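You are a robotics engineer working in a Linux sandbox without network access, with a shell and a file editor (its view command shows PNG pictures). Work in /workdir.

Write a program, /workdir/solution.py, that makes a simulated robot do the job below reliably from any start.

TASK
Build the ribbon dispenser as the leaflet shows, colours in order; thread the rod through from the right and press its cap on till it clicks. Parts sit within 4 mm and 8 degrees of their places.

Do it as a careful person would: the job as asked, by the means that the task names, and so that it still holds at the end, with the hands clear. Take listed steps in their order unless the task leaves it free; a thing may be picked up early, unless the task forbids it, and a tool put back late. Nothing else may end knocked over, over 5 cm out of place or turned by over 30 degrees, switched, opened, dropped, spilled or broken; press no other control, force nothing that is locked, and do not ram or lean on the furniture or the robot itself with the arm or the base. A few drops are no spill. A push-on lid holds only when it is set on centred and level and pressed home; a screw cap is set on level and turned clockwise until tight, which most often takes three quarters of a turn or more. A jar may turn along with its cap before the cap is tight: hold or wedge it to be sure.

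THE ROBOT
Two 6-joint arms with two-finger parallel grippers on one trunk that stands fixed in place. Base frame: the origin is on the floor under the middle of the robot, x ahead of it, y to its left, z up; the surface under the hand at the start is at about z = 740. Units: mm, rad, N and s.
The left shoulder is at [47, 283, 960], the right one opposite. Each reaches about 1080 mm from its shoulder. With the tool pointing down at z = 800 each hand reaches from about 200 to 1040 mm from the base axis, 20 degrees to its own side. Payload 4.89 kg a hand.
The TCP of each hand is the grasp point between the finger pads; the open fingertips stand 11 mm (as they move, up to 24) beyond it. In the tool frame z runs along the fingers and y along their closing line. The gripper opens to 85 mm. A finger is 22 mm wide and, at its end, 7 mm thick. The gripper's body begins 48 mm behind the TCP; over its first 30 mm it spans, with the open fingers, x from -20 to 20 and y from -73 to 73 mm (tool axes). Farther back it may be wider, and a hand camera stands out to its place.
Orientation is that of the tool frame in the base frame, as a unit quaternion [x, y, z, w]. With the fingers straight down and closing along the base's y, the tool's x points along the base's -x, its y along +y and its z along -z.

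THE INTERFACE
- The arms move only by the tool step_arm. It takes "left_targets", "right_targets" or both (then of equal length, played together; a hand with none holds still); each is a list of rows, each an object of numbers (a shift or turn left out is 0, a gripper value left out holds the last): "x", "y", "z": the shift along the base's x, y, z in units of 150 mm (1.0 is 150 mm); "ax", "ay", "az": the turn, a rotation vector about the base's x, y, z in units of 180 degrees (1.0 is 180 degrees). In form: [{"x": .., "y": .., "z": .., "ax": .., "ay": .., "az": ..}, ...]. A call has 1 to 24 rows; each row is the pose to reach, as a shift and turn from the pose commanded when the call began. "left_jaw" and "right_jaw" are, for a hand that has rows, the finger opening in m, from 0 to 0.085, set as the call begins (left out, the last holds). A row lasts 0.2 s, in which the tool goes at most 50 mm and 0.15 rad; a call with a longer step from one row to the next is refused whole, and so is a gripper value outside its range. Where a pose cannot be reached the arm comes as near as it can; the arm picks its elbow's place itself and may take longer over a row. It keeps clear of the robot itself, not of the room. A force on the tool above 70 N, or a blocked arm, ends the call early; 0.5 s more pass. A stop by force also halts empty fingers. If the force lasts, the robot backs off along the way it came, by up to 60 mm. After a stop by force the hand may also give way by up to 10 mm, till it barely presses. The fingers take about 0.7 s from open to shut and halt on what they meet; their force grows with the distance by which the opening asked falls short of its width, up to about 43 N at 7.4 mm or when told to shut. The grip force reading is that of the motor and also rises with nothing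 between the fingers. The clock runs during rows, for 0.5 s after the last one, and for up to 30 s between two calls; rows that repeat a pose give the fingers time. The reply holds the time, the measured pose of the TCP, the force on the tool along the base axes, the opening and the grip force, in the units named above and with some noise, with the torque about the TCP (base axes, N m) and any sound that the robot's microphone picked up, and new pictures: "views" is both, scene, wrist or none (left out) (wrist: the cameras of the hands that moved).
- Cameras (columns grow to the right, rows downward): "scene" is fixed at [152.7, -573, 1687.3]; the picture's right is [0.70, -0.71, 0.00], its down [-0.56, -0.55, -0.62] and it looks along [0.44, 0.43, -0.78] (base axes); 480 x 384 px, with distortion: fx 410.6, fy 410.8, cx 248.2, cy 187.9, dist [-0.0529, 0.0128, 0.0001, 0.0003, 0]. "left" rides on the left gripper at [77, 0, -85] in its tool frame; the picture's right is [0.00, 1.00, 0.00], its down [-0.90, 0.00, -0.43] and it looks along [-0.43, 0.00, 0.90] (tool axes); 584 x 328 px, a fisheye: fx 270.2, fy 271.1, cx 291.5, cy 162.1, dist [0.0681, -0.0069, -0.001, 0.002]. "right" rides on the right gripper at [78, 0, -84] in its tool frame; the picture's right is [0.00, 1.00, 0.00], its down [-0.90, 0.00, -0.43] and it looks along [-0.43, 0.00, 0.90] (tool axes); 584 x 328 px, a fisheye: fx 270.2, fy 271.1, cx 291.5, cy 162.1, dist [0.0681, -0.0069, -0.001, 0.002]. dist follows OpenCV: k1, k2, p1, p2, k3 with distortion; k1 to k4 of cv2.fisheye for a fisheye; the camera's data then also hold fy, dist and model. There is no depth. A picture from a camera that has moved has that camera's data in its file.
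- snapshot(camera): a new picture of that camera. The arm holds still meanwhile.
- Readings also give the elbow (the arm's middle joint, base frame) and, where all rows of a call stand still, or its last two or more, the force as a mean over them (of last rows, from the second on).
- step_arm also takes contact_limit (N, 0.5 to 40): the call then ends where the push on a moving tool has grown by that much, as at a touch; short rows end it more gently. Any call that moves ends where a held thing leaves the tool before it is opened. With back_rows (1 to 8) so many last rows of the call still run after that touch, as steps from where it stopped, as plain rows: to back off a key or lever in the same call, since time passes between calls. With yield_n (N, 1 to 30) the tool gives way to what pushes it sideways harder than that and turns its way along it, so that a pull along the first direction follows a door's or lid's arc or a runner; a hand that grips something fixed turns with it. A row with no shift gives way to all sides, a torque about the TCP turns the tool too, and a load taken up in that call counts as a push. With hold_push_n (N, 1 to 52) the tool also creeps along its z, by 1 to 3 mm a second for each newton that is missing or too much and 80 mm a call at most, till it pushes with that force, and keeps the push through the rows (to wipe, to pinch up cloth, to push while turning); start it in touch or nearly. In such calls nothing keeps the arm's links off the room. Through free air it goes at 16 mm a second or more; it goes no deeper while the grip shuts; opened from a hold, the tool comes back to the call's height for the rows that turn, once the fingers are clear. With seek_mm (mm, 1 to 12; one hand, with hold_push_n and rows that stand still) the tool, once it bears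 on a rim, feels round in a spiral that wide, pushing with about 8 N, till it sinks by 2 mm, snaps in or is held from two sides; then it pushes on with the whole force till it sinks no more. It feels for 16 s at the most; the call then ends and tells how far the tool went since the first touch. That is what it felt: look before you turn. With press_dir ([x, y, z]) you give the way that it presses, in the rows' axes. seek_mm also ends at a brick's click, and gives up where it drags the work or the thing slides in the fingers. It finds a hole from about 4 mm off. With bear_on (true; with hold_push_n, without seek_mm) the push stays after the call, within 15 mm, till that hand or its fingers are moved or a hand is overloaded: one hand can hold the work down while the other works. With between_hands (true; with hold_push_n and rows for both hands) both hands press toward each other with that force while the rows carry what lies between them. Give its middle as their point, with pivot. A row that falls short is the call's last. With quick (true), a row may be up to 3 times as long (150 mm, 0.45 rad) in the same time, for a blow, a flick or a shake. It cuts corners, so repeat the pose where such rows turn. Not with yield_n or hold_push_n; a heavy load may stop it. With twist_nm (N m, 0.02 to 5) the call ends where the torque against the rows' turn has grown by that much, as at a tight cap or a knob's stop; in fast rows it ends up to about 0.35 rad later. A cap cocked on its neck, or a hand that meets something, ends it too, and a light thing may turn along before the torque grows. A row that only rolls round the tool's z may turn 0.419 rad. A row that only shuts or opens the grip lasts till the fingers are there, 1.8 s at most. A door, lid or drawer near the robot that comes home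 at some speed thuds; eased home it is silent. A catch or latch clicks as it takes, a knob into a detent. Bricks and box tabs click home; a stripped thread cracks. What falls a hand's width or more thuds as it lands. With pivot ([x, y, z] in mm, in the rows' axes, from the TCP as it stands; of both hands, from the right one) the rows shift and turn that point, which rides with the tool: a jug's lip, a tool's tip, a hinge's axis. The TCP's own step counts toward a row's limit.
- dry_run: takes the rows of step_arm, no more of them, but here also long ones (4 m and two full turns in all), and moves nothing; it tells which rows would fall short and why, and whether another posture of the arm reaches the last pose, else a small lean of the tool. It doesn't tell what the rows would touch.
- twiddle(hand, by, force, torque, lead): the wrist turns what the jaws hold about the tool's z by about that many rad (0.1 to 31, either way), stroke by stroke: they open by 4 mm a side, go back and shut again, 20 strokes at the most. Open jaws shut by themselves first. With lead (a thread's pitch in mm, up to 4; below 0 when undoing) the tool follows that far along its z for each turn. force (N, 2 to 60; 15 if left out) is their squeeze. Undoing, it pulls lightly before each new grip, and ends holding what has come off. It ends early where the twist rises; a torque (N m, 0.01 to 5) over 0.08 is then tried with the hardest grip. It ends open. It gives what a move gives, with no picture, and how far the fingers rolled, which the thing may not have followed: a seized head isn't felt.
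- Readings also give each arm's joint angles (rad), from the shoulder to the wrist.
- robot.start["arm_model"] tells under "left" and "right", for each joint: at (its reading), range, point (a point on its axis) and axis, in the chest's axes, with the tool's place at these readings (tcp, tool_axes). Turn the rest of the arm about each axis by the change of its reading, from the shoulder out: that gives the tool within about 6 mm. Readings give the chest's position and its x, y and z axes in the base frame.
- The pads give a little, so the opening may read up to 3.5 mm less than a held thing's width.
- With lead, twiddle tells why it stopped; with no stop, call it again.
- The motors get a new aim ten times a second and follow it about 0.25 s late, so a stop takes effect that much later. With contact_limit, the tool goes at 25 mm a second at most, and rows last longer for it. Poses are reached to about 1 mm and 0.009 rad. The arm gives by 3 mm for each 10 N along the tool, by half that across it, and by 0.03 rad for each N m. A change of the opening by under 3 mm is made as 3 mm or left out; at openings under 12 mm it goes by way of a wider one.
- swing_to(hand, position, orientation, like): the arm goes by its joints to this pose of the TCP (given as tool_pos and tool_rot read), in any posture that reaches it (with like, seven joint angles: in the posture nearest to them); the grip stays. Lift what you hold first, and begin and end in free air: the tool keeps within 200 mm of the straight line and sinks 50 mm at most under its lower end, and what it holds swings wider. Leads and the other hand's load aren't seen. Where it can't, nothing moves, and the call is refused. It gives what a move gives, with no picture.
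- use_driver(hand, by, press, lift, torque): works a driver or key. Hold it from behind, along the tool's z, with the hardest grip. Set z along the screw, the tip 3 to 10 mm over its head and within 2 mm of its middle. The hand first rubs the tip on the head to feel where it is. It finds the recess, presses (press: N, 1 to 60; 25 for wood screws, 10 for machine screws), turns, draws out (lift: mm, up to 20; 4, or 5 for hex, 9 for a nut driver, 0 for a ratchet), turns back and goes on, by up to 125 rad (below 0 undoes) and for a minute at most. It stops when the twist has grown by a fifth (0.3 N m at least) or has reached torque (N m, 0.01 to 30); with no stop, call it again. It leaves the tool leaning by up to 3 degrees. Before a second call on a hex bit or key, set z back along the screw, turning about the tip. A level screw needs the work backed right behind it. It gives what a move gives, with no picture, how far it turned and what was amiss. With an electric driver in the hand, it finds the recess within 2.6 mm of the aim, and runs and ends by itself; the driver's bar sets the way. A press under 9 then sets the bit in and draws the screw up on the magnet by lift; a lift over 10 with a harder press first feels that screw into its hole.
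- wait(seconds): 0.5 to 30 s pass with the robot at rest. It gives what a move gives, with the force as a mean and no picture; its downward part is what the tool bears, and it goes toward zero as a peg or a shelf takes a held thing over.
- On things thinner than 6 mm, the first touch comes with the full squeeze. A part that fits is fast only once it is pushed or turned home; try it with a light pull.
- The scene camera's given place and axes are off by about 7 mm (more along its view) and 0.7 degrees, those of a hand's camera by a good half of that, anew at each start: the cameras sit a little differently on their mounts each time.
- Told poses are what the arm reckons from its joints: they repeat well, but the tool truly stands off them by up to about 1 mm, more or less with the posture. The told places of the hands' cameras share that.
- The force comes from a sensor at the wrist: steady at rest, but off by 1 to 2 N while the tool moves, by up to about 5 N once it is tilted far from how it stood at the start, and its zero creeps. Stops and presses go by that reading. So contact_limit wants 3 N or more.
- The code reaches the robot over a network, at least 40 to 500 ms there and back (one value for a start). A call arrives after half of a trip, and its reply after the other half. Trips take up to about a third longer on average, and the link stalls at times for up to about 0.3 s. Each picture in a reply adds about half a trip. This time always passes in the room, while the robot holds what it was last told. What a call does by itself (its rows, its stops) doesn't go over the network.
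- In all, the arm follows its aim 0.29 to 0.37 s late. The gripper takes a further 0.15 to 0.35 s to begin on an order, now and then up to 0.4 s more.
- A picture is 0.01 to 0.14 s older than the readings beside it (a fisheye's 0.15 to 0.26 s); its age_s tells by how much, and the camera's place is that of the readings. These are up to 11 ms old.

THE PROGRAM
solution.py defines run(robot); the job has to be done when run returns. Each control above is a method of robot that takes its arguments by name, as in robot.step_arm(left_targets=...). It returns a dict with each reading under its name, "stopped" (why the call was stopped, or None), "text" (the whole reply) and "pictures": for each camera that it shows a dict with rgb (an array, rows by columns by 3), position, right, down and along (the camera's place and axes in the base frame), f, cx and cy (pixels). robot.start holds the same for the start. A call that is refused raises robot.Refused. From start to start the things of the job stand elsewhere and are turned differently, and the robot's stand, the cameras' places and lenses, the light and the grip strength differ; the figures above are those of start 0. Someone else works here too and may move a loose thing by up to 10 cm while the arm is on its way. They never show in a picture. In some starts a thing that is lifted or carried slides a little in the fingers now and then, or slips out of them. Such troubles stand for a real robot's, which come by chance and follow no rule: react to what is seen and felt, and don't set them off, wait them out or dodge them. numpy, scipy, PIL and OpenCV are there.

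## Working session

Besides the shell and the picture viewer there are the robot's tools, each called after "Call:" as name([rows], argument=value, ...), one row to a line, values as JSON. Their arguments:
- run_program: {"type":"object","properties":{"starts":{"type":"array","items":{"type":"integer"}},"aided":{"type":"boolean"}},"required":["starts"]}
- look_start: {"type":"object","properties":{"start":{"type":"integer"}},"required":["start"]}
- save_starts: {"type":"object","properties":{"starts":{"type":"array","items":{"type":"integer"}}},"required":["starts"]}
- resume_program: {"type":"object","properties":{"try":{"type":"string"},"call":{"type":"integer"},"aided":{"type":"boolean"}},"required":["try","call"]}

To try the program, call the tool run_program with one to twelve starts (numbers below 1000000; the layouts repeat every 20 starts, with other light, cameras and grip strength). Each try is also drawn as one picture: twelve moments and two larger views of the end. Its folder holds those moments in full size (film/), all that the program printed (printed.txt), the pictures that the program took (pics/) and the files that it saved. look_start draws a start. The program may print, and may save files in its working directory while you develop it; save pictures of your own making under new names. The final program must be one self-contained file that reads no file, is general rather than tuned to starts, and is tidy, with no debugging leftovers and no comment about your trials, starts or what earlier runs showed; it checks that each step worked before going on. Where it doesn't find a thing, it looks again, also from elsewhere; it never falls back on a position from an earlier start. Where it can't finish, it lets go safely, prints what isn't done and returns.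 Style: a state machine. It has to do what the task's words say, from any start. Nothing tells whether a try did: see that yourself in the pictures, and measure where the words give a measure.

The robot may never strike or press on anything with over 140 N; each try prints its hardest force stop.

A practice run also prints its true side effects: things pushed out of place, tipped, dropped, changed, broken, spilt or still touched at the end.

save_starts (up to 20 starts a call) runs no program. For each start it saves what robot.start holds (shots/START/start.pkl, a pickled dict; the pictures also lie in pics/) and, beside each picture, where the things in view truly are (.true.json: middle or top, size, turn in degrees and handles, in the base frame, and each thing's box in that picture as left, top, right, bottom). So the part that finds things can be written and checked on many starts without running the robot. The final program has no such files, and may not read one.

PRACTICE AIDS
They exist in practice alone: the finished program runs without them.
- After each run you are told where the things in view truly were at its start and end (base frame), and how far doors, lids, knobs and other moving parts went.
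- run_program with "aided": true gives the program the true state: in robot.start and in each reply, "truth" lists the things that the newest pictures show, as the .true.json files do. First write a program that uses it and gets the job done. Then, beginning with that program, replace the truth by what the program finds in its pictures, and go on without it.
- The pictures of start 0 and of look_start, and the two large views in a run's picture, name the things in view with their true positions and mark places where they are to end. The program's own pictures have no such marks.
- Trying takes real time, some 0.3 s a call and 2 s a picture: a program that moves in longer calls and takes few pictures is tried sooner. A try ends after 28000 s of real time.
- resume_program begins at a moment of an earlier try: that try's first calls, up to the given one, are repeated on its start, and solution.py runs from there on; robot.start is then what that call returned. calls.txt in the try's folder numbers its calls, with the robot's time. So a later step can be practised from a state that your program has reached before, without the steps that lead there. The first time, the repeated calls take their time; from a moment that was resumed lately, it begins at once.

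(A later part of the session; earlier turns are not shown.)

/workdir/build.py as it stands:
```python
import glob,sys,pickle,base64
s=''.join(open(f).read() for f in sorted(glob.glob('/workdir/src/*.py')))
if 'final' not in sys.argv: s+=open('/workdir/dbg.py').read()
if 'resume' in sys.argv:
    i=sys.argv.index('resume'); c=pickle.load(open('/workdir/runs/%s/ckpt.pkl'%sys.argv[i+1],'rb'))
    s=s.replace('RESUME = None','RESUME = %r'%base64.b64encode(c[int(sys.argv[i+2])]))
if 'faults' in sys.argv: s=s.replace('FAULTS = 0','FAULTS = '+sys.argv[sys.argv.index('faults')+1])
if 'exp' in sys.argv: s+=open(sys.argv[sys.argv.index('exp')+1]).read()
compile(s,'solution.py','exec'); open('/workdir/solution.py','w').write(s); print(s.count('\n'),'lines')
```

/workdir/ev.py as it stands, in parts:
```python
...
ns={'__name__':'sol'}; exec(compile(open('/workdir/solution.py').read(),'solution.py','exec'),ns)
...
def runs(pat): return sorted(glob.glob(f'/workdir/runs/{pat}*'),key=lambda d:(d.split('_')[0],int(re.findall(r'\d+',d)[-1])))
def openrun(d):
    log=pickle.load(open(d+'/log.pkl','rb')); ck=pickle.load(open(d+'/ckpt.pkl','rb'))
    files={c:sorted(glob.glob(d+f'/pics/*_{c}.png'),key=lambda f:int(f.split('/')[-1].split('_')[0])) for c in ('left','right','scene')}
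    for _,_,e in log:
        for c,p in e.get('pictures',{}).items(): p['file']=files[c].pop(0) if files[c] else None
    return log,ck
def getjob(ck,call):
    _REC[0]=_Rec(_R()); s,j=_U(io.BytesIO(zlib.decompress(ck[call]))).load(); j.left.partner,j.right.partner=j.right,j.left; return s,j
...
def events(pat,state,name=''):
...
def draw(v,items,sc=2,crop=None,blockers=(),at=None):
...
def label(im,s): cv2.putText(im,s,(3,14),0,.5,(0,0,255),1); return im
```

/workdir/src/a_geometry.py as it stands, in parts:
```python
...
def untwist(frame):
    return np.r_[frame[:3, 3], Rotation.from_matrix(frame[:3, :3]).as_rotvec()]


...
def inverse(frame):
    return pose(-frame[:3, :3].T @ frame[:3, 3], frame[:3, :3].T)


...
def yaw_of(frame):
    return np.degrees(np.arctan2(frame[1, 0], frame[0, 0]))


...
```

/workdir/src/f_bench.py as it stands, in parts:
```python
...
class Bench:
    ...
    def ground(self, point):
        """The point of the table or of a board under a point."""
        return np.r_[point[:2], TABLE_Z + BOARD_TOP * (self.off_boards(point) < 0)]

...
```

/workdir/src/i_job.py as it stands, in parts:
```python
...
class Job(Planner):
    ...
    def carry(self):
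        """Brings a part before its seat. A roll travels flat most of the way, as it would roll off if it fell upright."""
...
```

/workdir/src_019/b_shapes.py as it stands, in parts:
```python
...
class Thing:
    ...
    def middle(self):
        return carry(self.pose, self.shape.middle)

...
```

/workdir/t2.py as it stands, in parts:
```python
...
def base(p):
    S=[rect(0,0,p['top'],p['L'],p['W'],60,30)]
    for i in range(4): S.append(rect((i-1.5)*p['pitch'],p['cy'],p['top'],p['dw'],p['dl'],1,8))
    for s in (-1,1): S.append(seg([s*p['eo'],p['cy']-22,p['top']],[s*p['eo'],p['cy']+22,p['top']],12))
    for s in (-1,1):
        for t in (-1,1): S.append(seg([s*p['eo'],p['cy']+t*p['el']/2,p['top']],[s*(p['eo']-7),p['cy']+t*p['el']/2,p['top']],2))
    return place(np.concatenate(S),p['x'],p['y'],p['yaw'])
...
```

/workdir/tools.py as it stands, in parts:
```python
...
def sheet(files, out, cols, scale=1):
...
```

```bash
cd /workdir && python build.py >/dev/null; cat > t30.py <<'E'
from ev import *
import sys
# first SEARCH events of given runs: pictures cropped at the truth of the lost part
out=[]
for pat,call in [a.split(':') for a in sys.argv[1:]]:
    for run,c,job,views in events(pat,'SEARCH'):
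        if c!=int(call): continue
        part=job.lost[0]; name=ns['_NAMES'][id(part.shape)]
        ts=[t for v in views[:3] for t in v.truth if t['name']==name]
        print(run,c,part.name,'last',part.middle.round())
        seen=set()
        for t in ts:
            k=tuple(np.round(t['centre']))
            if k not in seen: seen.add(k); print('   ',{a:b for a,b in t.items() if a not in('name','box')},'base frame',carry(inverse(job.base.pose),t['centre']).round(1))
        for v in views[:3]: out.append(label(draw(v,[],3,(500,400),at=job.ground(part.middle)+[0,0,30]),run))
sheet(out,'v/a.png',3,1)
E
grep -n "SEARCH" runs/020_start2[57]/printed.txt runs/020_start31/printed.txt | head -40; cat tools.py | head -30
```

```text
runs/020_start25/printed.txt:28:#64 SEARCH end plate
runs/020_start25/printed.txt:48:#88 SEARCH end plate
runs/020_start25/printed.txt:82:#128 SEARCH divider
runs/020_start25/printed.txt:181:#222 SEARCH white roll
runs/020_start25/printed.txt:234:#302 SEARCH red roll
runs/020_start25/printed.txt:269:#357 SEARCH yellow roll
runs/020_start25/printed.txt:400:SEARCH: the yellow roll is nowhere on the table
runs/020_start25/printed.txt:402:#413 SEARCH yellow roll
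runs/020_start25/printed.txt:533:SEARCH: the yellow roll is nowhere on the table
runs/020_start25/printed.txt:535:#469 SEARCH yellow roll
runs/020_start25/printed.txt:666:SEARCH: the yellow roll is nowhere on the table
runs/020_start27/printed.txt:24:#60 SEARCH end plate
runs/020_start27/printed.txt:125:#173 SEARCH end plate
runs/020_start27/printed.txt:203:#262 SEARCH divider
runs/020_start27/printed.txt:262:#332 SEARCH divider
runs/020_start27/printed.txt:395:SEARCH: the divider is nowhere on the table
runs/020_start27/printed.txt:397:#387 SEARCH divider
runs/020_start27/printed.txt:530:SEARCH: the divider is nowhere on the table
runs/020_start27/printed.txt:532:#441 SEARCH divider
runs/020_start27/printed.txt:665:SEARCH: the divider is nowhere on the table
runs/020_start31/printed.txt:24:#60 SEARCH end plate
runs/020_start31/printed.txt:86:#136 SEARCH divider
runs/020_start31/printed.txt:97:#169 SEARCH divider
runs/020_start31/printed.txt:107:#196 SEARCH divider
runs/020_start31/printed.txt:117:#223 SEARCH divider
runs/020_start31/printed.txt:158:#280 SEARCH divider
runs/020_start31/printed.txt:289:SEARCH: the divider is nowhere on the table
import numpy as np, cv2, json, pickle
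from PIL import Image
def sheet(files, out, cols, scale=1):
    ims=[np.array(Image.open(f).convert('RGB')) if isinstance(f,str) else f for f in files]
    ims=[cv2.resize(i,None,fx=scale,fy=scale,interpolation=cv2.INTER_CUBIC if scale>=1 else cv2.INTER_AREA) for i in ims]
    h=max(i.shape[0] for i in ims); w=max(i.shape[1] for i in ims)
    rows=(len(ims)+cols-1)//cols
    S=np.zeros((rows*h,cols*w,3),np.uint8)
    for k,i in enumerate(ims):
        S[k//cols*h:k//cols*h+i.shape[0],k%cols*w:k%cols*w+i.shape[1]]=i
    Image.fromarray(S).save(out)
def truth(s):
    out={}
    for c in ['scene','left','right']:
        for t in json.load(open(f'shots/{s}/pics/000_{c}.true.json'))['things']:
            out[(t['name'],tuple(t['centre']))]=t
    return list(out.values())
def P(run,name):
    d=pickle.load(open(f'runs/{run}/{name}.pkl','rb')); return list(d['pictures'].values())[0]
def scatter(S,ix,xl,yl,W=800,H=700):
    im=np.full((H,W,3),255,np.uint8)
    cols=[(0,0,0),(230,120,0),(0,0,255),(0,200,200),(150,150,150),(0,160,0),(255,0,0),(200,200,0),(160,0,200),(110,60,0),(255,100,200),(100,200,100),(0,80,120),(255,160,120)]
    def f(x,y): return int((x-xl[0])/(xl[1]-xl[0])*W),int(H-(y-yl[0])/(yl[1]-yl[0])*H)
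    for x in np.arange(-3,3,.2):
        cv2.line(im,f(x,-9),f(x,9),(225,225,225)); cv2.line(im,f(-9,x),f(9,x),(225,225,225))
        cv2.putText(im,'%.1f'%x,(f(x,0)[0],H-4),0,.35,(0,0,0)); cv2.putText(im,'%.1f'%x,(2,f(0,x)[1]),0,.35,(0,0,0))
    for i,(k,x) in enumerate(S.items()):
        for p in x: cv2.circle(im,f(*ix(p)),2,cols[i%14],-1)
        cv2.putText(im,k,(W-130,15+i*15),0,.45,cols[i%14])
    return im
```

```bash
cd /workdir && python t30.py 020_start24:123 020_start27:332 020_start31:280 020_start25:357
```

```text
020_start24 123 divider last [ 673. -105.  851.]
    {'centre': [820.0, 251.0, 773.0], 'size': [4.0, 40.0, 58.0], 'yaw': -94.0, 'tilt': 0, 'foot_top_z': [744.0, 802.0]} base frame [-369.5  162.1   33. ]
    {'centre': [817.0, 197.0, 773.0], 'size': [4.0, 40.0, 58.0], 'yaw': -94.0, 'tilt': 0, 'foot_top_z': [744.0, 802.0]} base frame [-315.5  158.1   33. ]
    {'centre': [682.0, -105.0, 779.0], 'size': [4.0, 40.0, 58.0], 'yaw': -89.0, 'tilt': 74, 'foot_top_z': [752.0, 807.0]} base frame [-16.1  17.4  39. ]
    {'centre': [672.0, -73.0, 781.0], 'size': [4.0, 40.0, 58.0], 'yaw': -89.0, 'tilt': 0, 'foot_top_z': [752.0, 810.0]} base frame [-48.3   8.   41. ]
020_start27 332 divider last [ 662. -100.  822.]
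    {'centre': [819.0, 286.0, 773.0], 'size': [4.0, 40.0, 58.0], 'yaw': -92.0, 'tilt': 0, 'foot_top_z': [744.0, 802.0]} base frame [-369.5  166.9   33. ]
    {'centre': [667.0, -100.0, 785.0], 'size': [4.0, 40.0, 58.0], 'yaw': -89.0, 'tilt': 14, 'foot_top_z': [752.0, 818.0]} base frame [15.6 12.7 45. ]
    {'centre': [662.0, -68.0, 781.0], 'size': [4.0, 40.0, 58.0], 'yaw': -89.0, 'tilt': 0, 'foot_top_z': [752.0, 810.0]} base frame [-16.4   7.8  41. ]
    {'centre': [662.0, -36.0, 781.0], 'size': [4.0, 40.0, 58.0], 'yaw': -89.0, 'tilt': 0, 'foot_top_z': [752.0, 810.0]} base frame [-48.4   8.   41. ]
020_start31 280 divider last [691.  35. 855.]
    {'centre': [749.0, 355.0, 773.0], 'size': [4.0, 40.0, 58.0], 'yaw': -90.0, 'tilt': 0, 'foot_top_z': [744.0, 802.0]} base frame [-367.    73.3   33. ]
    {'centre': [749.0, 301.0, 773.0], 'size': [4.0, 40.0, 58.0], 'yaw': -90.0, 'tilt': 0, 'foot_top_z': [744.0, 802.0]} base frame [-313.    71.9   33. ]
    {'centre': [749.0, 247.0, 773.0], 'size': [4.0, 40.0, 58.0], 'yaw': -90.0, 'tilt': 0, 'foot_top_z': [744.0, 802.0]} base frame [-259.    70.6   33. ]
    {'centre': [688.0, 34.0, 785.0], 'size': [4.0, 40.0, 58.0], 'yaw': -90.0, 'tilt': 14, 'foot_top_z': [752.0, 818.0]} base frame [-47.6   4.3  45. ]
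020_start25 357 yellow roll last [ 614. -170.  820.]
    {'centre': [614.0, 44.0, 790.0], 'size': [57.0, 57.0, 25.0], 'yaw': -180.0, 'tilt': 90, 'foot_top_z': [757.0, 823.0]} base frame [-64.2  10.   50. ]
    {'centre': [614.0, 11.0, 790.0], 'size': [57.0, 57.0, 25.0], 'yaw': 0.0, 'tilt': 90, 'foot_top_z': [750.0, 830.0]} base frame [-31.2   9.8  50. ]
    {'centre': [612.0, -20.0, 790.0], 'size': [57.0, 57.0, 25.0], 'yaw': 0.0, 'tilt': 90, 'foot_top_z': [757.0, 824.0]} base frame [-0.2  7.6 50. ]
    {'centre': [620.0, -175.0, 768.0], 'size': [57.0, 57.0, 25.0], 'yaw': 0.0, 'tilt': 90, 'foot_top_z': [730.0, 807.0]} base frame [154.9  14.7  28. ]
    {'centre': [500.0, -138.0, 752.0], 'size': [57.0, 57.0, 25.0], 'yaw': 85.0, 'tilt': 0, 'foot_top_z': [740.0, 765.0]} base frame [ 117.2 -105.1   12. ]
```

View /workdir/v/a.png

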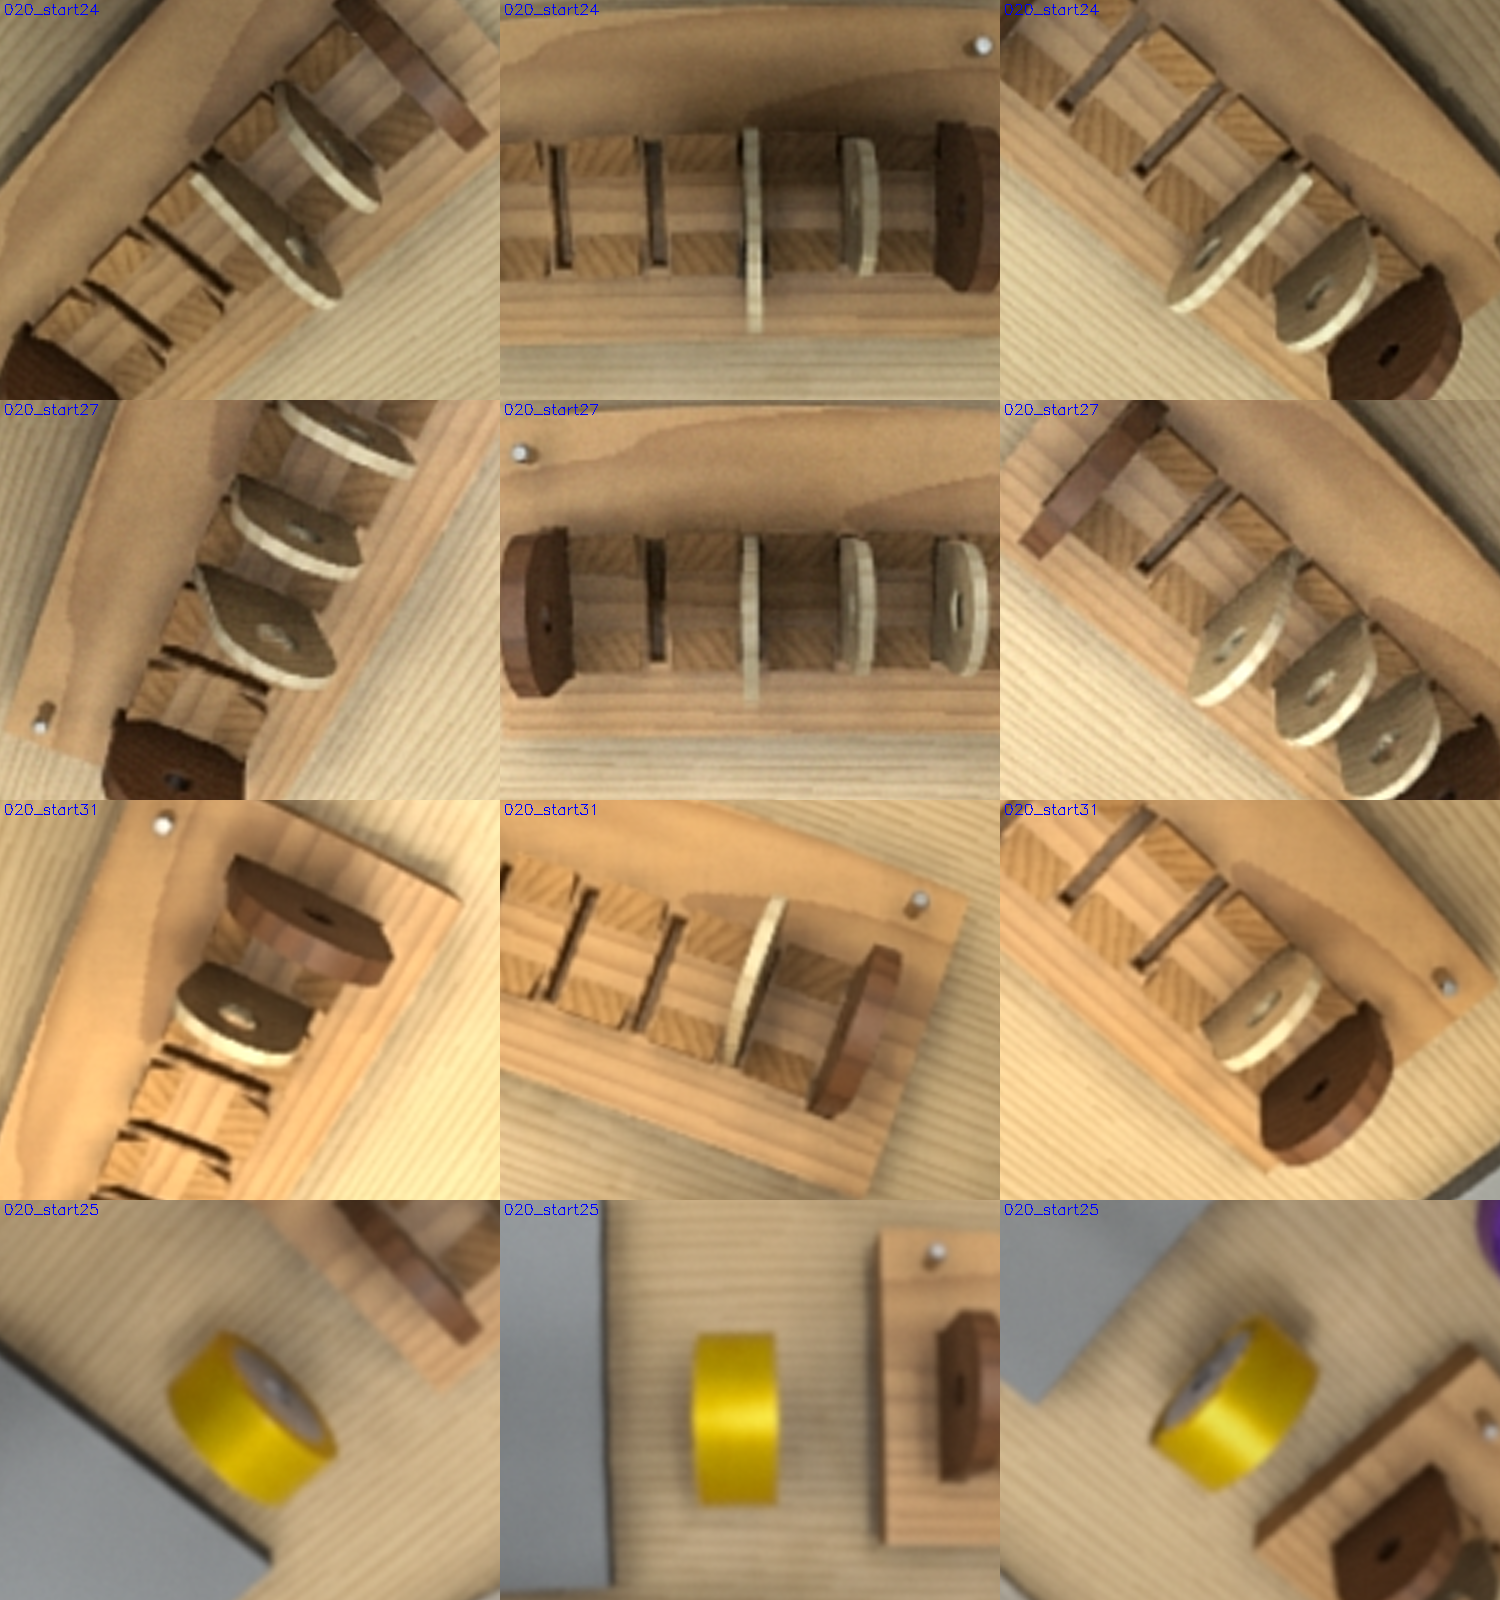

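```bash
cd /workdir && sed -n 262,290p runs/020_start25/printed.txt | cut -c1-170; echo; sed -n 10,160p runs/020_start31/printed.txt | cut -c1-170 | grep -v "^     f.*\(base\) "
```

```text
#341 TAKE yellow roll
     f143 #343 roll v4 sc 0.82 n556 d[-0.2, -0.0, -0.0] r[0.0, 0.0, -0.5] err [-0.2, 0.2, 0.5] tilt 0
#346 LIFT yellow roll
#348 CARRY yellow roll
FAULT: dropped yellow roll carry row 11 of 13 at [ 613. -171.  818.] base [151.   8.  78.] up [1. 0. 0.]
CARRY: injected slip
#354 RECOVER yellow roll
#357 SEARCH yellow roll
     f144 #363 roll v3 sc 0.31 n289 d[0.7, -0.7, 0.9] r[-1.0, -0.9, -0.1] err [1.2, -33.0, 1.2] tilt 90
     f145 #363 roll v3 sc 0.22 n469 d[-5.1, 3.2, -2.6] r[-5.1, 14.7, -5.0] err [-9.5, 7.1, 46.9] tilt 90
     f146 #363 roll v3 sc 0.63 n471 d[-5.7, -1.0, -0.5] r[0.8, 0.5, -0.6] err [-0.2, 0.1, -5.7] tilt 90
     f147 #363 roll v3 sc 0.62 n470 d[-5.8, 1.0, 0.5] r[0.8, -0.4, -0.6] err [-0.2, 0.1, -5.8] tilt 90
     f148 #363 roll v3 sc 0.63 n465 d[-6.1, 0.4, -7.3] r[-6.7, -22.6, -4.3] err [-0.3, 0.2, -5.7] tilt 90
     f149 #363 roll v3 sc 0.63 n470 d[-5.5, -0.9, -8.1] r[0.8, -21.4, 0.1] err [-0.3, 0.0, -5.5] tilt 90
     f150 #363 roll v3 sc 0.29 n587 d[-1.4, -1.4, -8.3] r[-8.0, -13.0, -2.3] err [-0.6, 9.6, -6.2] tilt 90
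     f151 #363 roll v3 sc 0.31 n372 d[-1.9, 1.1, -3.1] r[5.1, 3.8, 0.8] err [3.9, 16.3, 24.7] tilt 90
     f152 #363 roll v3 sc 0.22 n584 d[0.0, -0.7, -3.0] r[-8.9, -4.4, 9.9] err [-3.6, 14.9, 8.6] tilt 90
     f153 #363 roll v3 sc 0.30 n376 d[0.6, -4.5, 6.4] r[16.7, 11.0, 5.0] err [-12.4, -0.6, 25.6] tilt 90
     f154 #363 roll v3 sc 0.29 n474 d[0.4, 0.6, -1.1] r[-13.2, -8.5, -0.0] err [-10.3, 5.5, 22.6] tilt 90
     f155 #363 roll v3 sc 0.27 n589 d[-1.7, -5.8, -4.7] r[10.5, -1.6, -7.1] err [-0.3, -14.1, 11.1] tilt 90
     f156 #363 roll v3 sc 0.29 n478 d[-1.3, 3.9, -0.9] r[11.8, -7.8, 1.3] err [-9.8, 5.7, 21.1] tilt 90
     f157 #363 roll v3 sc 0.25 n472 d[-2.7, -1.8, -2.4] r[-11.4, -7.8, 0.2] err [-12.7, -8.6, 9.3] tilt 90
     f158 #363 roll v3 sc 0.22 n466 d[-1.8, 1.4, 1.9] r[-5.2, 6.6, 1.8] err [14.0, -10.7, 21.7] tilt 90
     f159 #363 roll v3 sc 0.28 n367 d[-3.8, 0.1, 1.9] r[12.8, -9.2, -5.9] err [-20.7, -16.4, 14.8] tilt 90
     f160 #369 roll v3 sc 0.33 n321 d[0.9, 2.1, -0.4] r[-0.1, -1.5, -0.1] err [-1.5, -31.8, 1.4] tilt 90
     f161 #369 roll v3 sc 0.24 n469 d[-2.9, 6.0, 5.4] r[0.5, -1.5, -0.9] err [-12.3, -0.9, 49.1] tilt 90
     f162 #369 roll v3 sc 0.63 n457 d[-6.8, 4.3, 0.1] r[0.4, 0.1, 9.8] err [1.8, 0.1, -6.8] tilt 90
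     f163 #369 roll v3 sc 0.62 n458 d[-6.8, -4.4, -0.1] r[0.4, -0.1, -3.9] err [1.9, 0.1, -6.8] tilt 90
     f164 #369 roll v3 sc 0.63 n456 d[-6.4, 4.5, -10.3] r[1.0, -21.5, -2.5] err [2.0, 0.4, -7.1] tilt 90

#44 LOCATE base
#50 LOCATE end plate
#50 TAKE end plate
     f9 #52 board v1 sc 0.61 n106 d[1.7, 1.3, 0.0] r[0.0, 0.0, -0.1] err [0.7, -1.6, 0.0] tilt 0 dyaw 1.4
     f10 #52 plate v1 sc 0.85 n59 d[-2.8, -0.1, 0.0] r[0.0, 0.0, 0.0] err [0.2, 0.6, -0.2] tilt 0 dyaw 1.4
#55 LIFT end plate
#57 CARRY end plate
   #58 stopped in row 8 (left hand): the held thing left the tool; the commanded pose is now the measured one []
CARRY: the end plate slipped out of the fingers
#58 RECOVER end plate
#60 SEARCH end plate
     f11 #66 plate v3 sc 0.26 n409 d[6.8, 5.2, -4.3] r[2.8, 2.2, -0.2] err [-7.0, -98.3, 58.9] tilt 0 dyaw -1.3
     f12 #66 plate v3 sc 0.44 n373 d[-1.6, -3.5, -0.3] r[-9.4, 6.6, 3.5] err [1.3, -180.9, -20.1] tilt 0 dyaw 28.6
     f13 #66 plate v3 sc 0.79 n327 d[2.9, -0.9, 2.6] r[0.3, -0.3, 3.1] err [-4.1, 2.0, -1.7] tilt 0 dyaw 2.1
     f14 #66 plate v3 sc 0.79 n327 d[-2.9, 0.9, 2.6] r[-0.3, 0.3, 3.1] err [-4.1, 2.0, -1.6] tilt 0 dyaw 2.1
     f15 #66 plate v3 sc 0.27 n377 d[5.8, 1.0, -0.3] r[2.8, -1.3, -10.7] err [19.7, -37.7, 3.5] tilt 0 dyaw -2.1
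     f16 #66 plate v3 sc 0.33 n311 d[-1.1, 3.6, -0.0] r[-1.3, -1.6, -5.2] err [-7.9, -149.7, 8.4] tilt 0 dyaw 3.7
     f17 #66 plate v3 sc 0.30 n256 d[1.6, -5.0, -0.4] r[-5.8, -3.5, 1.6] err [4.8, -144.7, -2.8] tilt 0 dyaw 14.9
     f18 #66 plate v3 sc 0.35 n329 d[7.2, 0.6, 0.5] r[-3.2, -11.4, -2.5] err [-8.1, -147.9, 30.1] tilt 0 dyaw 12.8
     f19 #66 plate v3 sc 0.37 n374 d[-4.5, -1.6, 4.5] r[-4.2, 6.2, 8.9] err [-6.7, -176.2, 28.1] tilt 0 dyaw -0.9
     f20 #66 plate v3 sc 0.28 n399 d[-4.4, -1.5, 4.5] r[1.3, -1.1, 10.7] err [38.9, -37.7, 1.7] tilt 0 dyaw -2.2
     f21 #66 plate v3 sc 0.30 n409 d[1.1, 0.3, 0.7] r[-5.5, 3.0, -13.3] err [-11.6, -152.1, 21.3] tilt 0 dyaw 4.9
     f22 #66 plate v3 sc 0.34 n300 d[-2.9, 1.1, 5.3] r[2.9, 2.2, 5.4] err [-7.5, -149.7, 28.8] tilt 0 dyaw 13.4
     f23 #66 plate v3 sc 0.51 n372 d[-8.0, 13.1, 3.9] r[26.0, 4.0, 29.0] err [-9.9, 1.7, 1.1] tilt 0 dyaw 1.6
     f24 #66 plate v3 sc 0.28 n343 d[2.5, -6.3, -0.8] r[-5.0, -3.6, 5.2] err [-4.4, -167.3, -5.3] tilt 0 dyaw 1.3
     f25 #66 plate v3 sc 0.31 n384 d[-1.7, -15.6, 5.1] r[-30.2, 2.4, -0.8] err [26.1, -33.0, 1.6] tilt 0 dyaw -1.4
#66 LOCATE end plate
     f26 #72 plate v3 sc 0.13 n308 d[2.0, -0.1, 0.0] r[0.0, 0.0, 0.0] err [-1.9, -66.2, -0.2] tilt 0 dyaw 1.4
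     f27 #72 plate v3 sc 0.88 n307 d[-2.0, -1.8, -0.0] r[0.5, -0.0, -0.1] err [-1.9, 0.1, -1.6] tilt 0 dyaw 1.9
#72 TAKE end plate
     f28 #74 plate v4 sc 0.89 n372 d[0.3, -0.1, 0.2] r[-0.0, -0.1, -0.0] err [-1.8, 0.3, -1.5] tilt 0 dyaw 1.9
#77 LIFT end plate
#79 CARRY end plate
#80 LINE_UP end plate
     f30 #83 plate v2 sc 0.91 n118 d[-0.0, -0.3, 2.2] r[0.3, -0.1, 0.1] err [-2.1, 0.2, 0.9] tilt 0 dyaw -0.5
     f31 #83 plate v2 sc 0.93 n118 d[-0.0, -0.4, 2.1] r[0.3, -0.4, 0.5] err [-2.1, 0.3, 0.9] tilt 0 dyaw -0.1
#85 LOWER end plate
     feel short 10.2 F [ 1.  -0.9  0.4] 
     rub short 9.8 F [0.3 0.2 2.8] 
     feel short 1.0 F [0.8 0.1 1.1] 
#88 RELEASE end plate
#90 VERIFY end plate
     f33 #92 plate v2 sc 0.80 n179 d[0.2, -0.1, -0.4] r[-0.0, -0.3, 0.4] err [-1.2, 0.7, -0.7] tilt 0 dyaw 2.0
     f34 #92 plate v2 sc 0.80 n179 d[0.2, -0.1, -0.5] r[-0.1, -0.4, 0.5] err [-1.2, 0.7, -0.7] tilt 0 dyaw 2.0
#92 LOCATE end plate
#92 TAKE end plate
     f35 #94 board v1 sc 0.62 n101 d[0.2, 1.5, 0.0] r[0.0, 0.0, 0.4] err [2.2, -2.9, 0.0] tilt 0 dyaw 1.8
     f36 #94 plate v1 sc 0.79 n59 d[-4.3, -0.2, 0.0] r[0.0, 0.0, 0.0] err [0.8, 0.7, -0.2] tilt 0 dyaw 1.8
#97 LIFT end plate
#102 CARRY end plate
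#103 LINE_UP end plate
     f38 #106 plate v2 sc 0.84 n120 d[-0.3, -2.6, 1.1] r[-0.2, 0.1, 0.2] err [-1.8, -0.6, 0.2] tilt 0 dyaw -0.2
     f39 #106 plate v2 sc 0.88 n132 d[-0.7, -2.7, 0.9] r[-0.3, -0.1, 1.5] err [-1.9, -0.1, -0.1] tilt 0 dyaw 1.1
#108 LOWER end plate
     feel short 9.8 F [-0.3 -0.1  1.2] 
     rub short 9.4 F [-0.5  0.3  2.9] 
     feel short 0.6 F [0.2 0.2 0.9] 
#111 RELEASE end plate
#113 VERIFY end plate
     f41 #115 plate v2 sc 0.79 n176 d[-0.0, -0.1, -0.2] r[0.0, -0.3, 0.8] err [-1.5, 0.5, -0.4] tilt 0 dyaw 2.0
     f42 #115 plate v2 sc 0.79 n177 d[-0.0, 0.1, -0.2] r[0.2, -0.3, 0.9] err [-1.5, 0.5, -0.4] tilt 0 dyaw 2.0
#115 LOCATE divider
#115 TAKE divider
     f43 #117 board v1 sc 0.65 n95 d[-1.8, -6.0, 0.0] r[0.0, 0.0, 0.6] err [-3.7, -2.0, 0.0] tilt 0 dyaw 1.3
     f44 #117 divider v1 sc 0.71 n41 d[-0.4, 0.0, 0.0] r[0.0, 0.0, 0.0] err [-3.6, 0.8, -1.8] tilt 5 dyaw 1.3
#120 LIFT divider
LIFT: the divider is not where it was
#134 RECOVER divider
#136 SEARCH divider
     f45 #142 divider v3 sc 0.67 n210 d[-0.8, 0.6, 0.0] r[0.0, 0.0, 0.0] err [-2.1, 0.2, -1.8] tilt 5 dyaw 0.3
     f46 #142 divider v3 sc 0.77 n217 d[0.1, -0.6, 0.2] r[-5.1, -0.8, 1.0] err [-0.7, -0.1, -1.8] tilt 5 dyaw 1.2
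#142 LOCATE divider
     f47 #148 divider v3 sc 0.68 n208 d[-0.0, 0.6, 0.0] r[0.0, 0.0, 0.0] err [-2.0, -0.6, -1.8] tilt 5 dyaw 0.3
     f48 #148 divider v3 sc 0.78 n209 d[0.9, -0.4, 0.8] r[0.3, -0.1, -0.1] err [-1.3, -0.9, -0.9] tilt 5 dyaw 1.2
#148 TAKE divider
     f49 #150 divider v4 sc 0.81 n252 d[-0.7, 0.1, 0.6] r[0.1, 0.3, 0.1] err [-1.1, -0.3, -0.3] tilt 5 dyaw 1.2
#153 LIFT divider
LIFT: the divider is not where it was
#167 RECOVER divider
#169 SEARCH divider
     f50 #175 divider v3 sc 0.72 n210 d[-1.0, -0.1, 0.0] r[0.0, 0.0, 0.0] err [-0.8, 0.4, 0.2] tilt 0 dyaw 0.3
     f51 #175 divider v3 sc 0.77 n204 d[-0.0, 1.2, -3.6] r[4.7, -0.4, 0.7] err [-0.6, 0.2, -1.4] tilt 0 dyaw 1.9
#175 LOCATE divider
#175 TAKE divider
     f52 #177 board v1 sc 0.68 n110 d[0.2, -1.2, 0.0] r[0.0, 0.0, 1.2] err [-2.9, -2.2, 0.0] tilt 0 dyaw 1.5
     f53 #177 divider v1 sc 0.92 n41 d[0.7, -0.1, 0.0] r[0.0, 0.0, 0.0] err [-0.3, 1.3, 0.2] tilt 0 dyaw 1.5
#180 LIFT divider
LIFT: the divider is not where it was
#194 RECOVER divider
#196 SEARCH divider
     f54 #202 divider v3 sc 0.78 n210 d[-1.4, -0.2, 0.0] r[0.0, 0.0, 0.0] err [-1.3, 0.4, 0.2] tilt 0 dyaw 0.5
     f55 #202 divider v3 sc 0.79 n204 d[-0.7, 0.1, -1.9] r[0.1, -0.2, 0.9] err [-1.1, 0.4, -1.8] tilt 0 dyaw 1.3
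#202 LOCATE divider
#202 TAKE divider
     f56 #204 board v1 sc 0.68 n111 d[-1.1, -0.3, 0.0] r[0.0, 0.0, 0.4] err [-3.2, -2.1, 0.0] tilt 0 dyaw 2.0
     f57 #204 divider v1 sc 0.92 n41 d[1.0, 0.1, 0.0] r[0.0, 0.0, 0.0] err [-0.9, 1.1, 0.2] tilt 0 dyaw 1.0
#207 LIFT divider
LIFT: the divider is not where it was
#221 RECOVER divider
#223 SEARCH divider
     f58 #229 divider v3 sc 0.78 n210 d[-1.1, -0.3, 0.0] r[0.0, 0.0, 0.0] err [-1.1, -0.3, 0.2] tilt 0 dyaw 1.0
     f59 #229 divider v3 sc 0.80 n204 d[-0.1, -0.3, -2.0] r[-0.3, -0.4, 0.8] err [-1.3, -0.3, -1.8] tilt 0 dyaw 1.6
#229 LOCATE divider
#229 TAKE divider
     f60 #231 board v1 sc 0.68 n111 d[-1.0, -0.8, 0.0] r[0.0, 0.0, 0.4] err [-3.0, -2.2, 0.0] tilt 0 dyaw 1.3
     f61 #231 divider v1 sc 0.93 n41 d[0.8, 0.0, 0.0] r[0.0, 0.0, 0.0] err [-1.4, 0.4, 0.2] tilt 0 dyaw 1.3
#234 LIFT divider
#245 CARRY divider
#247 LINE_UP divider
     f63 #250 divider v2 sc 0.86 n92 d[-0.2, -0.7, 0.4] r[0.1, 0.0, 0.0] err [-1.2, -0.1, 1.1] tilt 0 dyaw 0.2
     f64 #250 divider v2 sc 0.86 n92 d[-0.3, -0.7, 0.3] r[0.1, 0.0, 0.3] err [-1.2, -0.0, 1.0] tilt 0 dyaw 0.4
#252 LOWER divider
     feel short 9.6 F [ 0.3 -0.4 -0.3] 
     rub short 9.5 F [-0.  -1.9  3.4] 
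     feel short 9.6 F [ 0.5 -1.2  0.5] 
     rub short 9.4 F [ 0.3 -0.8  3.7] 
     feel short 9.5 F [ 0.3 -0.1 -0. ] 
     rub short 9.3 F [-0.1 -0.6  3.1] 
     feel short 9.4 F [-0.  -0.7  0.6] 
     feel short 23.8 F [ 0.3 -0.8 -1.6] 
LOWER: the divider does not go in
#261 RECOVER divider
#263 CARRY divider
#264 LINE_UP divider
     f66 #267 divider v2 sc 0.84 n92 d[-0.2, 0.0, 0.6] r[-0.1, 0.0, 0.0] err [-2.0, -0.4, 1.2] tilt 0 dyaw -0.4
     f67 #267 divider v2 sc 0.84 n92 d[-0.2, 0.0, 0.6] r[-0.1, 0.1, 0.1] err [-2.0, -0.3, 1.2] tilt 0 dyaw -0.3
#269 LOWER divider
     feel short 10.0 F [ 0.1 -0.4  0.1] 
     rub short 9.9 F [ 0.6 -0.5  1.8] 
     feel short 10.0 F [ 0.3 -0.8 -0.2] 
     rub short 9.7 F [ 0.7 -0.3  1.6] 
     feel short 9.7 F [ 0.7 -0.6 -0.1] 
     rub short 9.5 F [ 0.2 -0.3  1.9] 
     feel short 9.4 F [ 0.2 -0.5 -0.1] 
     feel short 23.1 F [ 0.4 -0.9 -1.6] 
   #278 stopped in row 3 (left hand): the held thing left the tool; the commanded pose is now the measured one []
LOWER: the divider slipped out of the fingers
#278 RECOVER divider
#280 SEARCH divider
     f68 #287 divider v3 sc 0.38 n204 d[2.2, -0.2, 0.0] r[0.0, 0.0, 0.0] err [3.6, -1.7, -3.7] tilt 14 dyaw 1.4
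     f69 #287 divider v3 sc 0.24 n270 d[-1.1, -0.9, -2.8] r[-0.5, -2.7, -1.2] err [2.8, 3.0, 67.6] tilt 14 dyaw 0.4
```

```bash
cd /workdir && head -22 runs/020_start31/printed.txt | cut -c1-150; echo; grep -n "roll v" runs/020_start25/printed.txt | head -30 | cut -c1-150; cat > t31.py <<'E'
from ev import *
import sys
for pat in sys.argv[1:]:
  for d in runs(pat):
    try: log,ck=openrun(d)
    except Exception: continue
    c=sorted(ck)[0]; s,j=getjob(ck,c)
    s=d.split('/')[-1]
    for h,b in zip((j.left,j.right),j.boards):
        m=untwist(h.camera.mount)
        ts=[t for _,_,e in log[:c+1] for t in e.get('truth') or [] if 'board' in t['name']]
        t=min(ts,key=lambda t:np.linalg.norm(b.middle-t['centre']))
        s+=' | %s %s err %s dyaw %.1f'%(m[:3].round(1),np.degrees(m[3:]).round(2),(b.middle-t['centre'])[:2].round(1),(yaw_of(b.pose)-t['yaw']+90)%180-90)
    print(s)
E
python t31.py 020
```

```text
#0 SURVEY 
#25 LOCATE base
     f0 #31 base v3 sc 0.78 n1310 d[-0.5, 1.4, 0.0] r[0.0, 0.0, 0.7] err [-1.9, 0.0, 0.0] tilt 0 dyaw 1.7
     f1 #31 base v3 sc 0.57 n1278 d[0.5, 14.9, 0.0] r[0.0, 0.0, 0.6] err [-1.6, 0.0, 0.0] tilt 0 dyaw 1.6
     f2 #31 base v3 sc 0.78 n1310 d[-0.5, 3.9, 0.0] r[0.0, 0.0, 0.7] err [-1.9, 0.0, 0.0] tilt 0 dyaw 1.7
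     f3 #31 base v3 sc 0.79 n1310 d[-0.1, 0.1, 0.0] r[0.0, 0.0, -0.0] err [-2.0, -0.1, 0.0] tilt 0 dyaw 1.7
#31 TAKE base
     f4 #33 base v4 sc 0.77 n1686 d[-0.6, -0.3, 0.0] r[0.0, 0.0, 0.0] err [-1.7, -0.7, 0.0] tilt 0 dyaw 1.7
#36 MOVE_BASE base
#44 LOCATE base
     f5 #50 base v3 sc 0.80 n1280 d[1.0, -1.7, 0.0] r[0.0, 0.0, 1.3] err [-1.6, 0.0, 0.0] tilt 0 dyaw 1.3
     f6 #50 base v3 sc 0.58 n1312 d[-1.0, 17.6, 0.0] r[0.0, 0.0, 1.3] err [-1.5, 0.1, 0.0] tilt 0 dyaw 1.3
     f7 #50 base v3 sc 0.80 n1281 d[0.9, -1.6, 2.3] r[0.0, 0.2, 1.3] err [-1.5, 0.1, 2.3] tilt 0 dyaw 1.3
     f8 #50 base v3 sc 0.80 n1280 d[0.1, -0.0, -0.0] r[-0.0, 0.0, -0.0] err [-1.5, 0.0, 0.0] tilt 0 dyaw 1.3
#50 LOCATE end plate
#50 TAKE end plate
     f9 #52 board v1 sc 0.61 n106 d[1.7, 1.3, 0.0] r[0.0, 0.0, -0.1] err [0.7, -1.6, 0.0] tilt 0 dyaw 1.4
     f10 #52 plate v1 sc 0.85 n59 d[-2.8, -0.1, 0.0] r[0.0, 0.0, 0.0] err [0.2, 0.6, -0.2] tilt 0 dyaw 1.4
#55 LIFT end plate
#57 CARRY end plate
   #58 stopped in row 8 (left hand): the held thing left the tool; the commanded pose is now the measured one []
CARRY: the end plate slipped out of the fingers

171:     f96 #208 roll v3 sc 0.70 n512 d[-0.7, -0.1, 2.1] r[0.1, -0.3, -4.0] err [-0.7, 0.9, 2.6] tilt 0
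172:     f97 #208 roll v3 sc 0.70 n512 d[1.3, -0.1, 2.1] r[0.1, -0.3, -3.0] err [-0.7, 0.9, 2.6] tilt 0
173:     f98 #208 roll v3 sc 0.68 n512 d[0.1, -0.1, 0.0] r[-0.0, 0.0, 0.5] err [-0.7, 0.8, 0.5] tilt 0
175:     f99 #210 roll v4 sc 0.68 n656 d[0.1, -0.1, 0.0] r[-0.0, 0.0, 1.2] err [-0.6, 0.7, 0.5] tilt 0
182:     f100 #228 roll v3 sc 0.72 n518 d[0.8, -0.1, 1.3] r[-0.9, -0.5, 3.3] err [-1.4, 0.1, 1.8] tilt 0
183:     f101 #228 roll v3 sc 0.13 n550 d[3.6, -3.1, -1.2] r[-1.1, 0.7, -0.9] err [-13.9, 27.3, 73.9] tilt 0
184:     f102 #228 roll v3 sc 0.72 n518 d[0.0, 0.0, 0.0] r[0.0, 0.0, -1.9] err [-1.4, 0.1, 0.5] tilt 0
186:     f103 #234 roll v3 sc 0.68 n508 d[0.1, -0.0, 2.0] r[0.2, -0.4, -2.6] err [-1.2, 0.1, 2.5] tilt 0
187:     f104 #234 roll v3 sc 0.67 n512 d[0.2, 0.1, 0.0] r[-0.0, -0.0, 1.3] err [-1.2, 0.0, 0.5] tilt 0
188:     f105 #234 roll v3 sc 0.67 n512 d[0.0, -0.0, 0.0] r[-0.0, 0.0, 1.0] err [-1.2, 0.0, 0.5] tilt 0
190:     f106 #236 roll v4 sc 0.66 n656 d[0.1, -0.1, 0.0] r[-0.0, 0.0, 0.4] err [-1.1, -0.0, 0.5] tilt 0
195:     f108 #248 roll v2 sc 0.59 n304 d[-0.2, -0.1, 0.6] r[-0.1, -0.3, 0.0] err [-0.5, 0.1, 0.3] tilt 90
196:     f109 #248 roll v2 sc 0.59 n304 d[-0.2, -0.1, 0.6] r[-0.1, -0.3, 0.0] err [-0.5, 0.1, 0.3] tilt 90
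202:     f111 #256 roll v2 sc 0.68 n209 d[-0.3, -0.8, -0.5] r[0.3, -0.5, -0.3] err [-0.9, 0.0, 0.2] tilt 90
203:     f112 #256 roll v2 sc 0.68 n208 d[-0.4, -0.8, -0.6] r[0.3, -0.6, 3.8] err [-0.8, 0.1, 0.1] tilt 90
205:     f113 #262 roll v3 sc 0.92 n422 d[-0.2, -0.9, -1.4] r[-0.3, -0.4, -3.8] err [-0.2, 0.1, -0.9] tilt 0
206:     f114 #262 roll v3 sc 0.92 n422 d[-0.2, -0.9, -1.4] r[-0.3, -0.4, -3.8] err [-0.2, 0.1, -0.9] tilt 0
207:     f115 #262 roll v3 sc 0.91 n432 d[-0.1, -0.0, -0.0] r[-0.0, -0.0, 1.6] err [-0.3, 0.2, 0.5] tilt 0
209:     f116 #264 roll v4 sc 0.92 n554 d[0.0, 0.3, 0.0] r[-0.0, -0.0, 2.6] err [-0.1, 0.4, 0.5] tilt 0
214:     f118 #276 roll v2 sc 0.81 n305 d[-0.8, 0.0, -0.4] r[0.1, -0.0, -0.0] err [-0.6, 0.3, -0.2] tilt 90
215:     f119 #276 roll v2 sc 0.81 n304 d[-0.8, 0.0, -0.4] r[0.1, 0.0, -0.1] err [-0.6, 0.3, -0.2] tilt 90
221:     f121 #284 roll v2 sc 0.75 n220 d[-0.4, -0.6, -0.6] r[0.7, 0.5, 0.1] err [-1.0, 1.0, 0.1] tilt 90
222:     f122 #284 roll v2 sc 0.75 n220 d[-0.5, -0.6, -0.6] r[0.7, 0.6, 1.2] err [-1.0, 1.0, 0.0] tilt 90
224:     f123 #290 roll v3 sc 0.84 n432 d[-0.6, 0.7, -0.8] r[0.5, 0.6, -2.3] err [-0.6, 0.7, -0.3] tilt 0
225:     f124 #290 roll v3 sc 0.84 n432 d[-0.6, -1.3, -0.8] r[0.5, 0.6, -5.7] err [-0.6, 0.7, -0.3] tilt 0
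226:     f125 #290 roll v3 sc 0.84 n432 d[-0.1, -0.0, -0.0] r[-0.0, 0.0, 0.2] err [-0.5, 0.7, 0.5] tilt 0
229:     f126 #292 roll v4 sc 0.86 n576 d[-0.1, -0.1, -0.0] r[-0.0, 0.0, 1.2] err [-0.4, 0.6, 0.5] tilt 0
235:     f127 #308 roll v3 sc 0.80 n514 d[0.5, -0.3, -2.8] r[-0.2, -0.6, -4.4] err [-1.0, 0.1, -2.3] tilt 0
236:     f128 #308 roll v3 sc 0.36 n516 d[0.1, 0.0, -3.6] r[-1.0, -2.3, 4.2] err [-1.4, 0.4, 23.2] tilt 0
237:     f129 #308 roll v3 sc 0.78 n516 d[-0.3, -0.0, -0.0] r[0.0, -0.0, -2.1] err [-1.3, 0.1, 0.5] tilt 0
020_start24 | [-0.2  2.  -0.5] [ 0.06 -0.26 -0.26] err [ 0.  -0.1] dyaw 0.1 | [-5.4 -0.  -0.1] [-0.31  0.04  0.05] err [ 0.3 -0.6] dyaw 0.2
020_start25 | [3.3 0.9 0.2] [-0.54 -0.06  0.26] err [-0.5  0.4] dyaw -0.1 | [ 3.6  0.2 -7.1] [-0.12 -0.12  0.18] err [-1.1  0.6] dyaw -0.2
020_start26 | [-1.6  1.9 -5. ] [-0.02 -0.07  0.36] err [-1.1 -0.6] dyaw 0.2 | [ -0.8   0.2 -10.9] [ 0.09 -0.13 -0.07] err [0.9 0.2] dyaw -0.2
020_start27 | [ 0.9 -2.5 -4.7] [-0.03 -0.29  0.28] err [ 0.4 -0.1] dyaw 0.1 | [ 0.1  1.8 -0.3] [-0.3   0.58  0.36] err [ 1.6 -0. ] dyaw -0.2
020_start28 | [-3.7 -2.5 -1.6] [ 0.29  0.2  -0.15] err [ 0.7 -0.4] dyaw 0.3 | [-0.7 -0.4  0.8] [-0.23  0.19  0.22] err [0.2 0.3] dyaw 0.6
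020_start29 | [ 0.3 -1.  -0.1] [-0.22  0.25  0.34] err [-0.6 -0.9] dyaw 0.3 | [-0.5  3.9 -0.8] [ 0.01 -0.01  0.1 ] err [ 0.6 -0.6] dyaw 0.5
020_start30 | [ 3.3 -1.8  1.9] [-0.28  0.13  0.26] err [ 0.4 -0.5] dyaw 0.4 | [ 1.  -2.2  2. ] [0.06 0.33 0.24] err [-0.1 -0.1] dyaw 0.5
020_start31 | [-4.7  3.1 -4.5] [-0.08  0.5  -1.48] err [-0.5  0.1] dyaw 1.6 | [-5.1  1.7 -1.4] [-0.16  0.47  0.33] err [-0.3 -1.1] dyaw -0.5
020_start33 | [ 3.9 -1.3 -5.2] [ 0.06  0.33 -0.26] err [ 0.  -0.2] dyaw -0.2 | [ 0.5  3.8 -0.7] [-0.22  0.41  0.68] err [0.1 0.2] dyaw 0.4
020_start34 | [2.8 4.8 0. ] [ 0.15  0.51 -0.39] err [-0.6 -0.7] dyaw -0.0 | [-5.3  1.   0.1] [-0.14 -0.22 -0.09] err [ 0.4 -1. ] dyaw -0.3
020_start35 | [ 1.3  1.5 -8.3] [-0.28  0.14  0.21] err [-0.6 -0.8] dyaw -0.1 | [ 1.4 -3.4  0.1] [0.1  0.12 0.21] err [ 0.3 -0.1] dyaw 0.1
020_start36 | [-0.6  2.2  3.7] [-0.34  0.43 -0.09] err [ 1.  -0.2] dyaw 0.3 | [ 0.9 -1.3  4. ] [-0.66 -0.31 -0.04] err [0.2 0.5] dyaw 0.1
```

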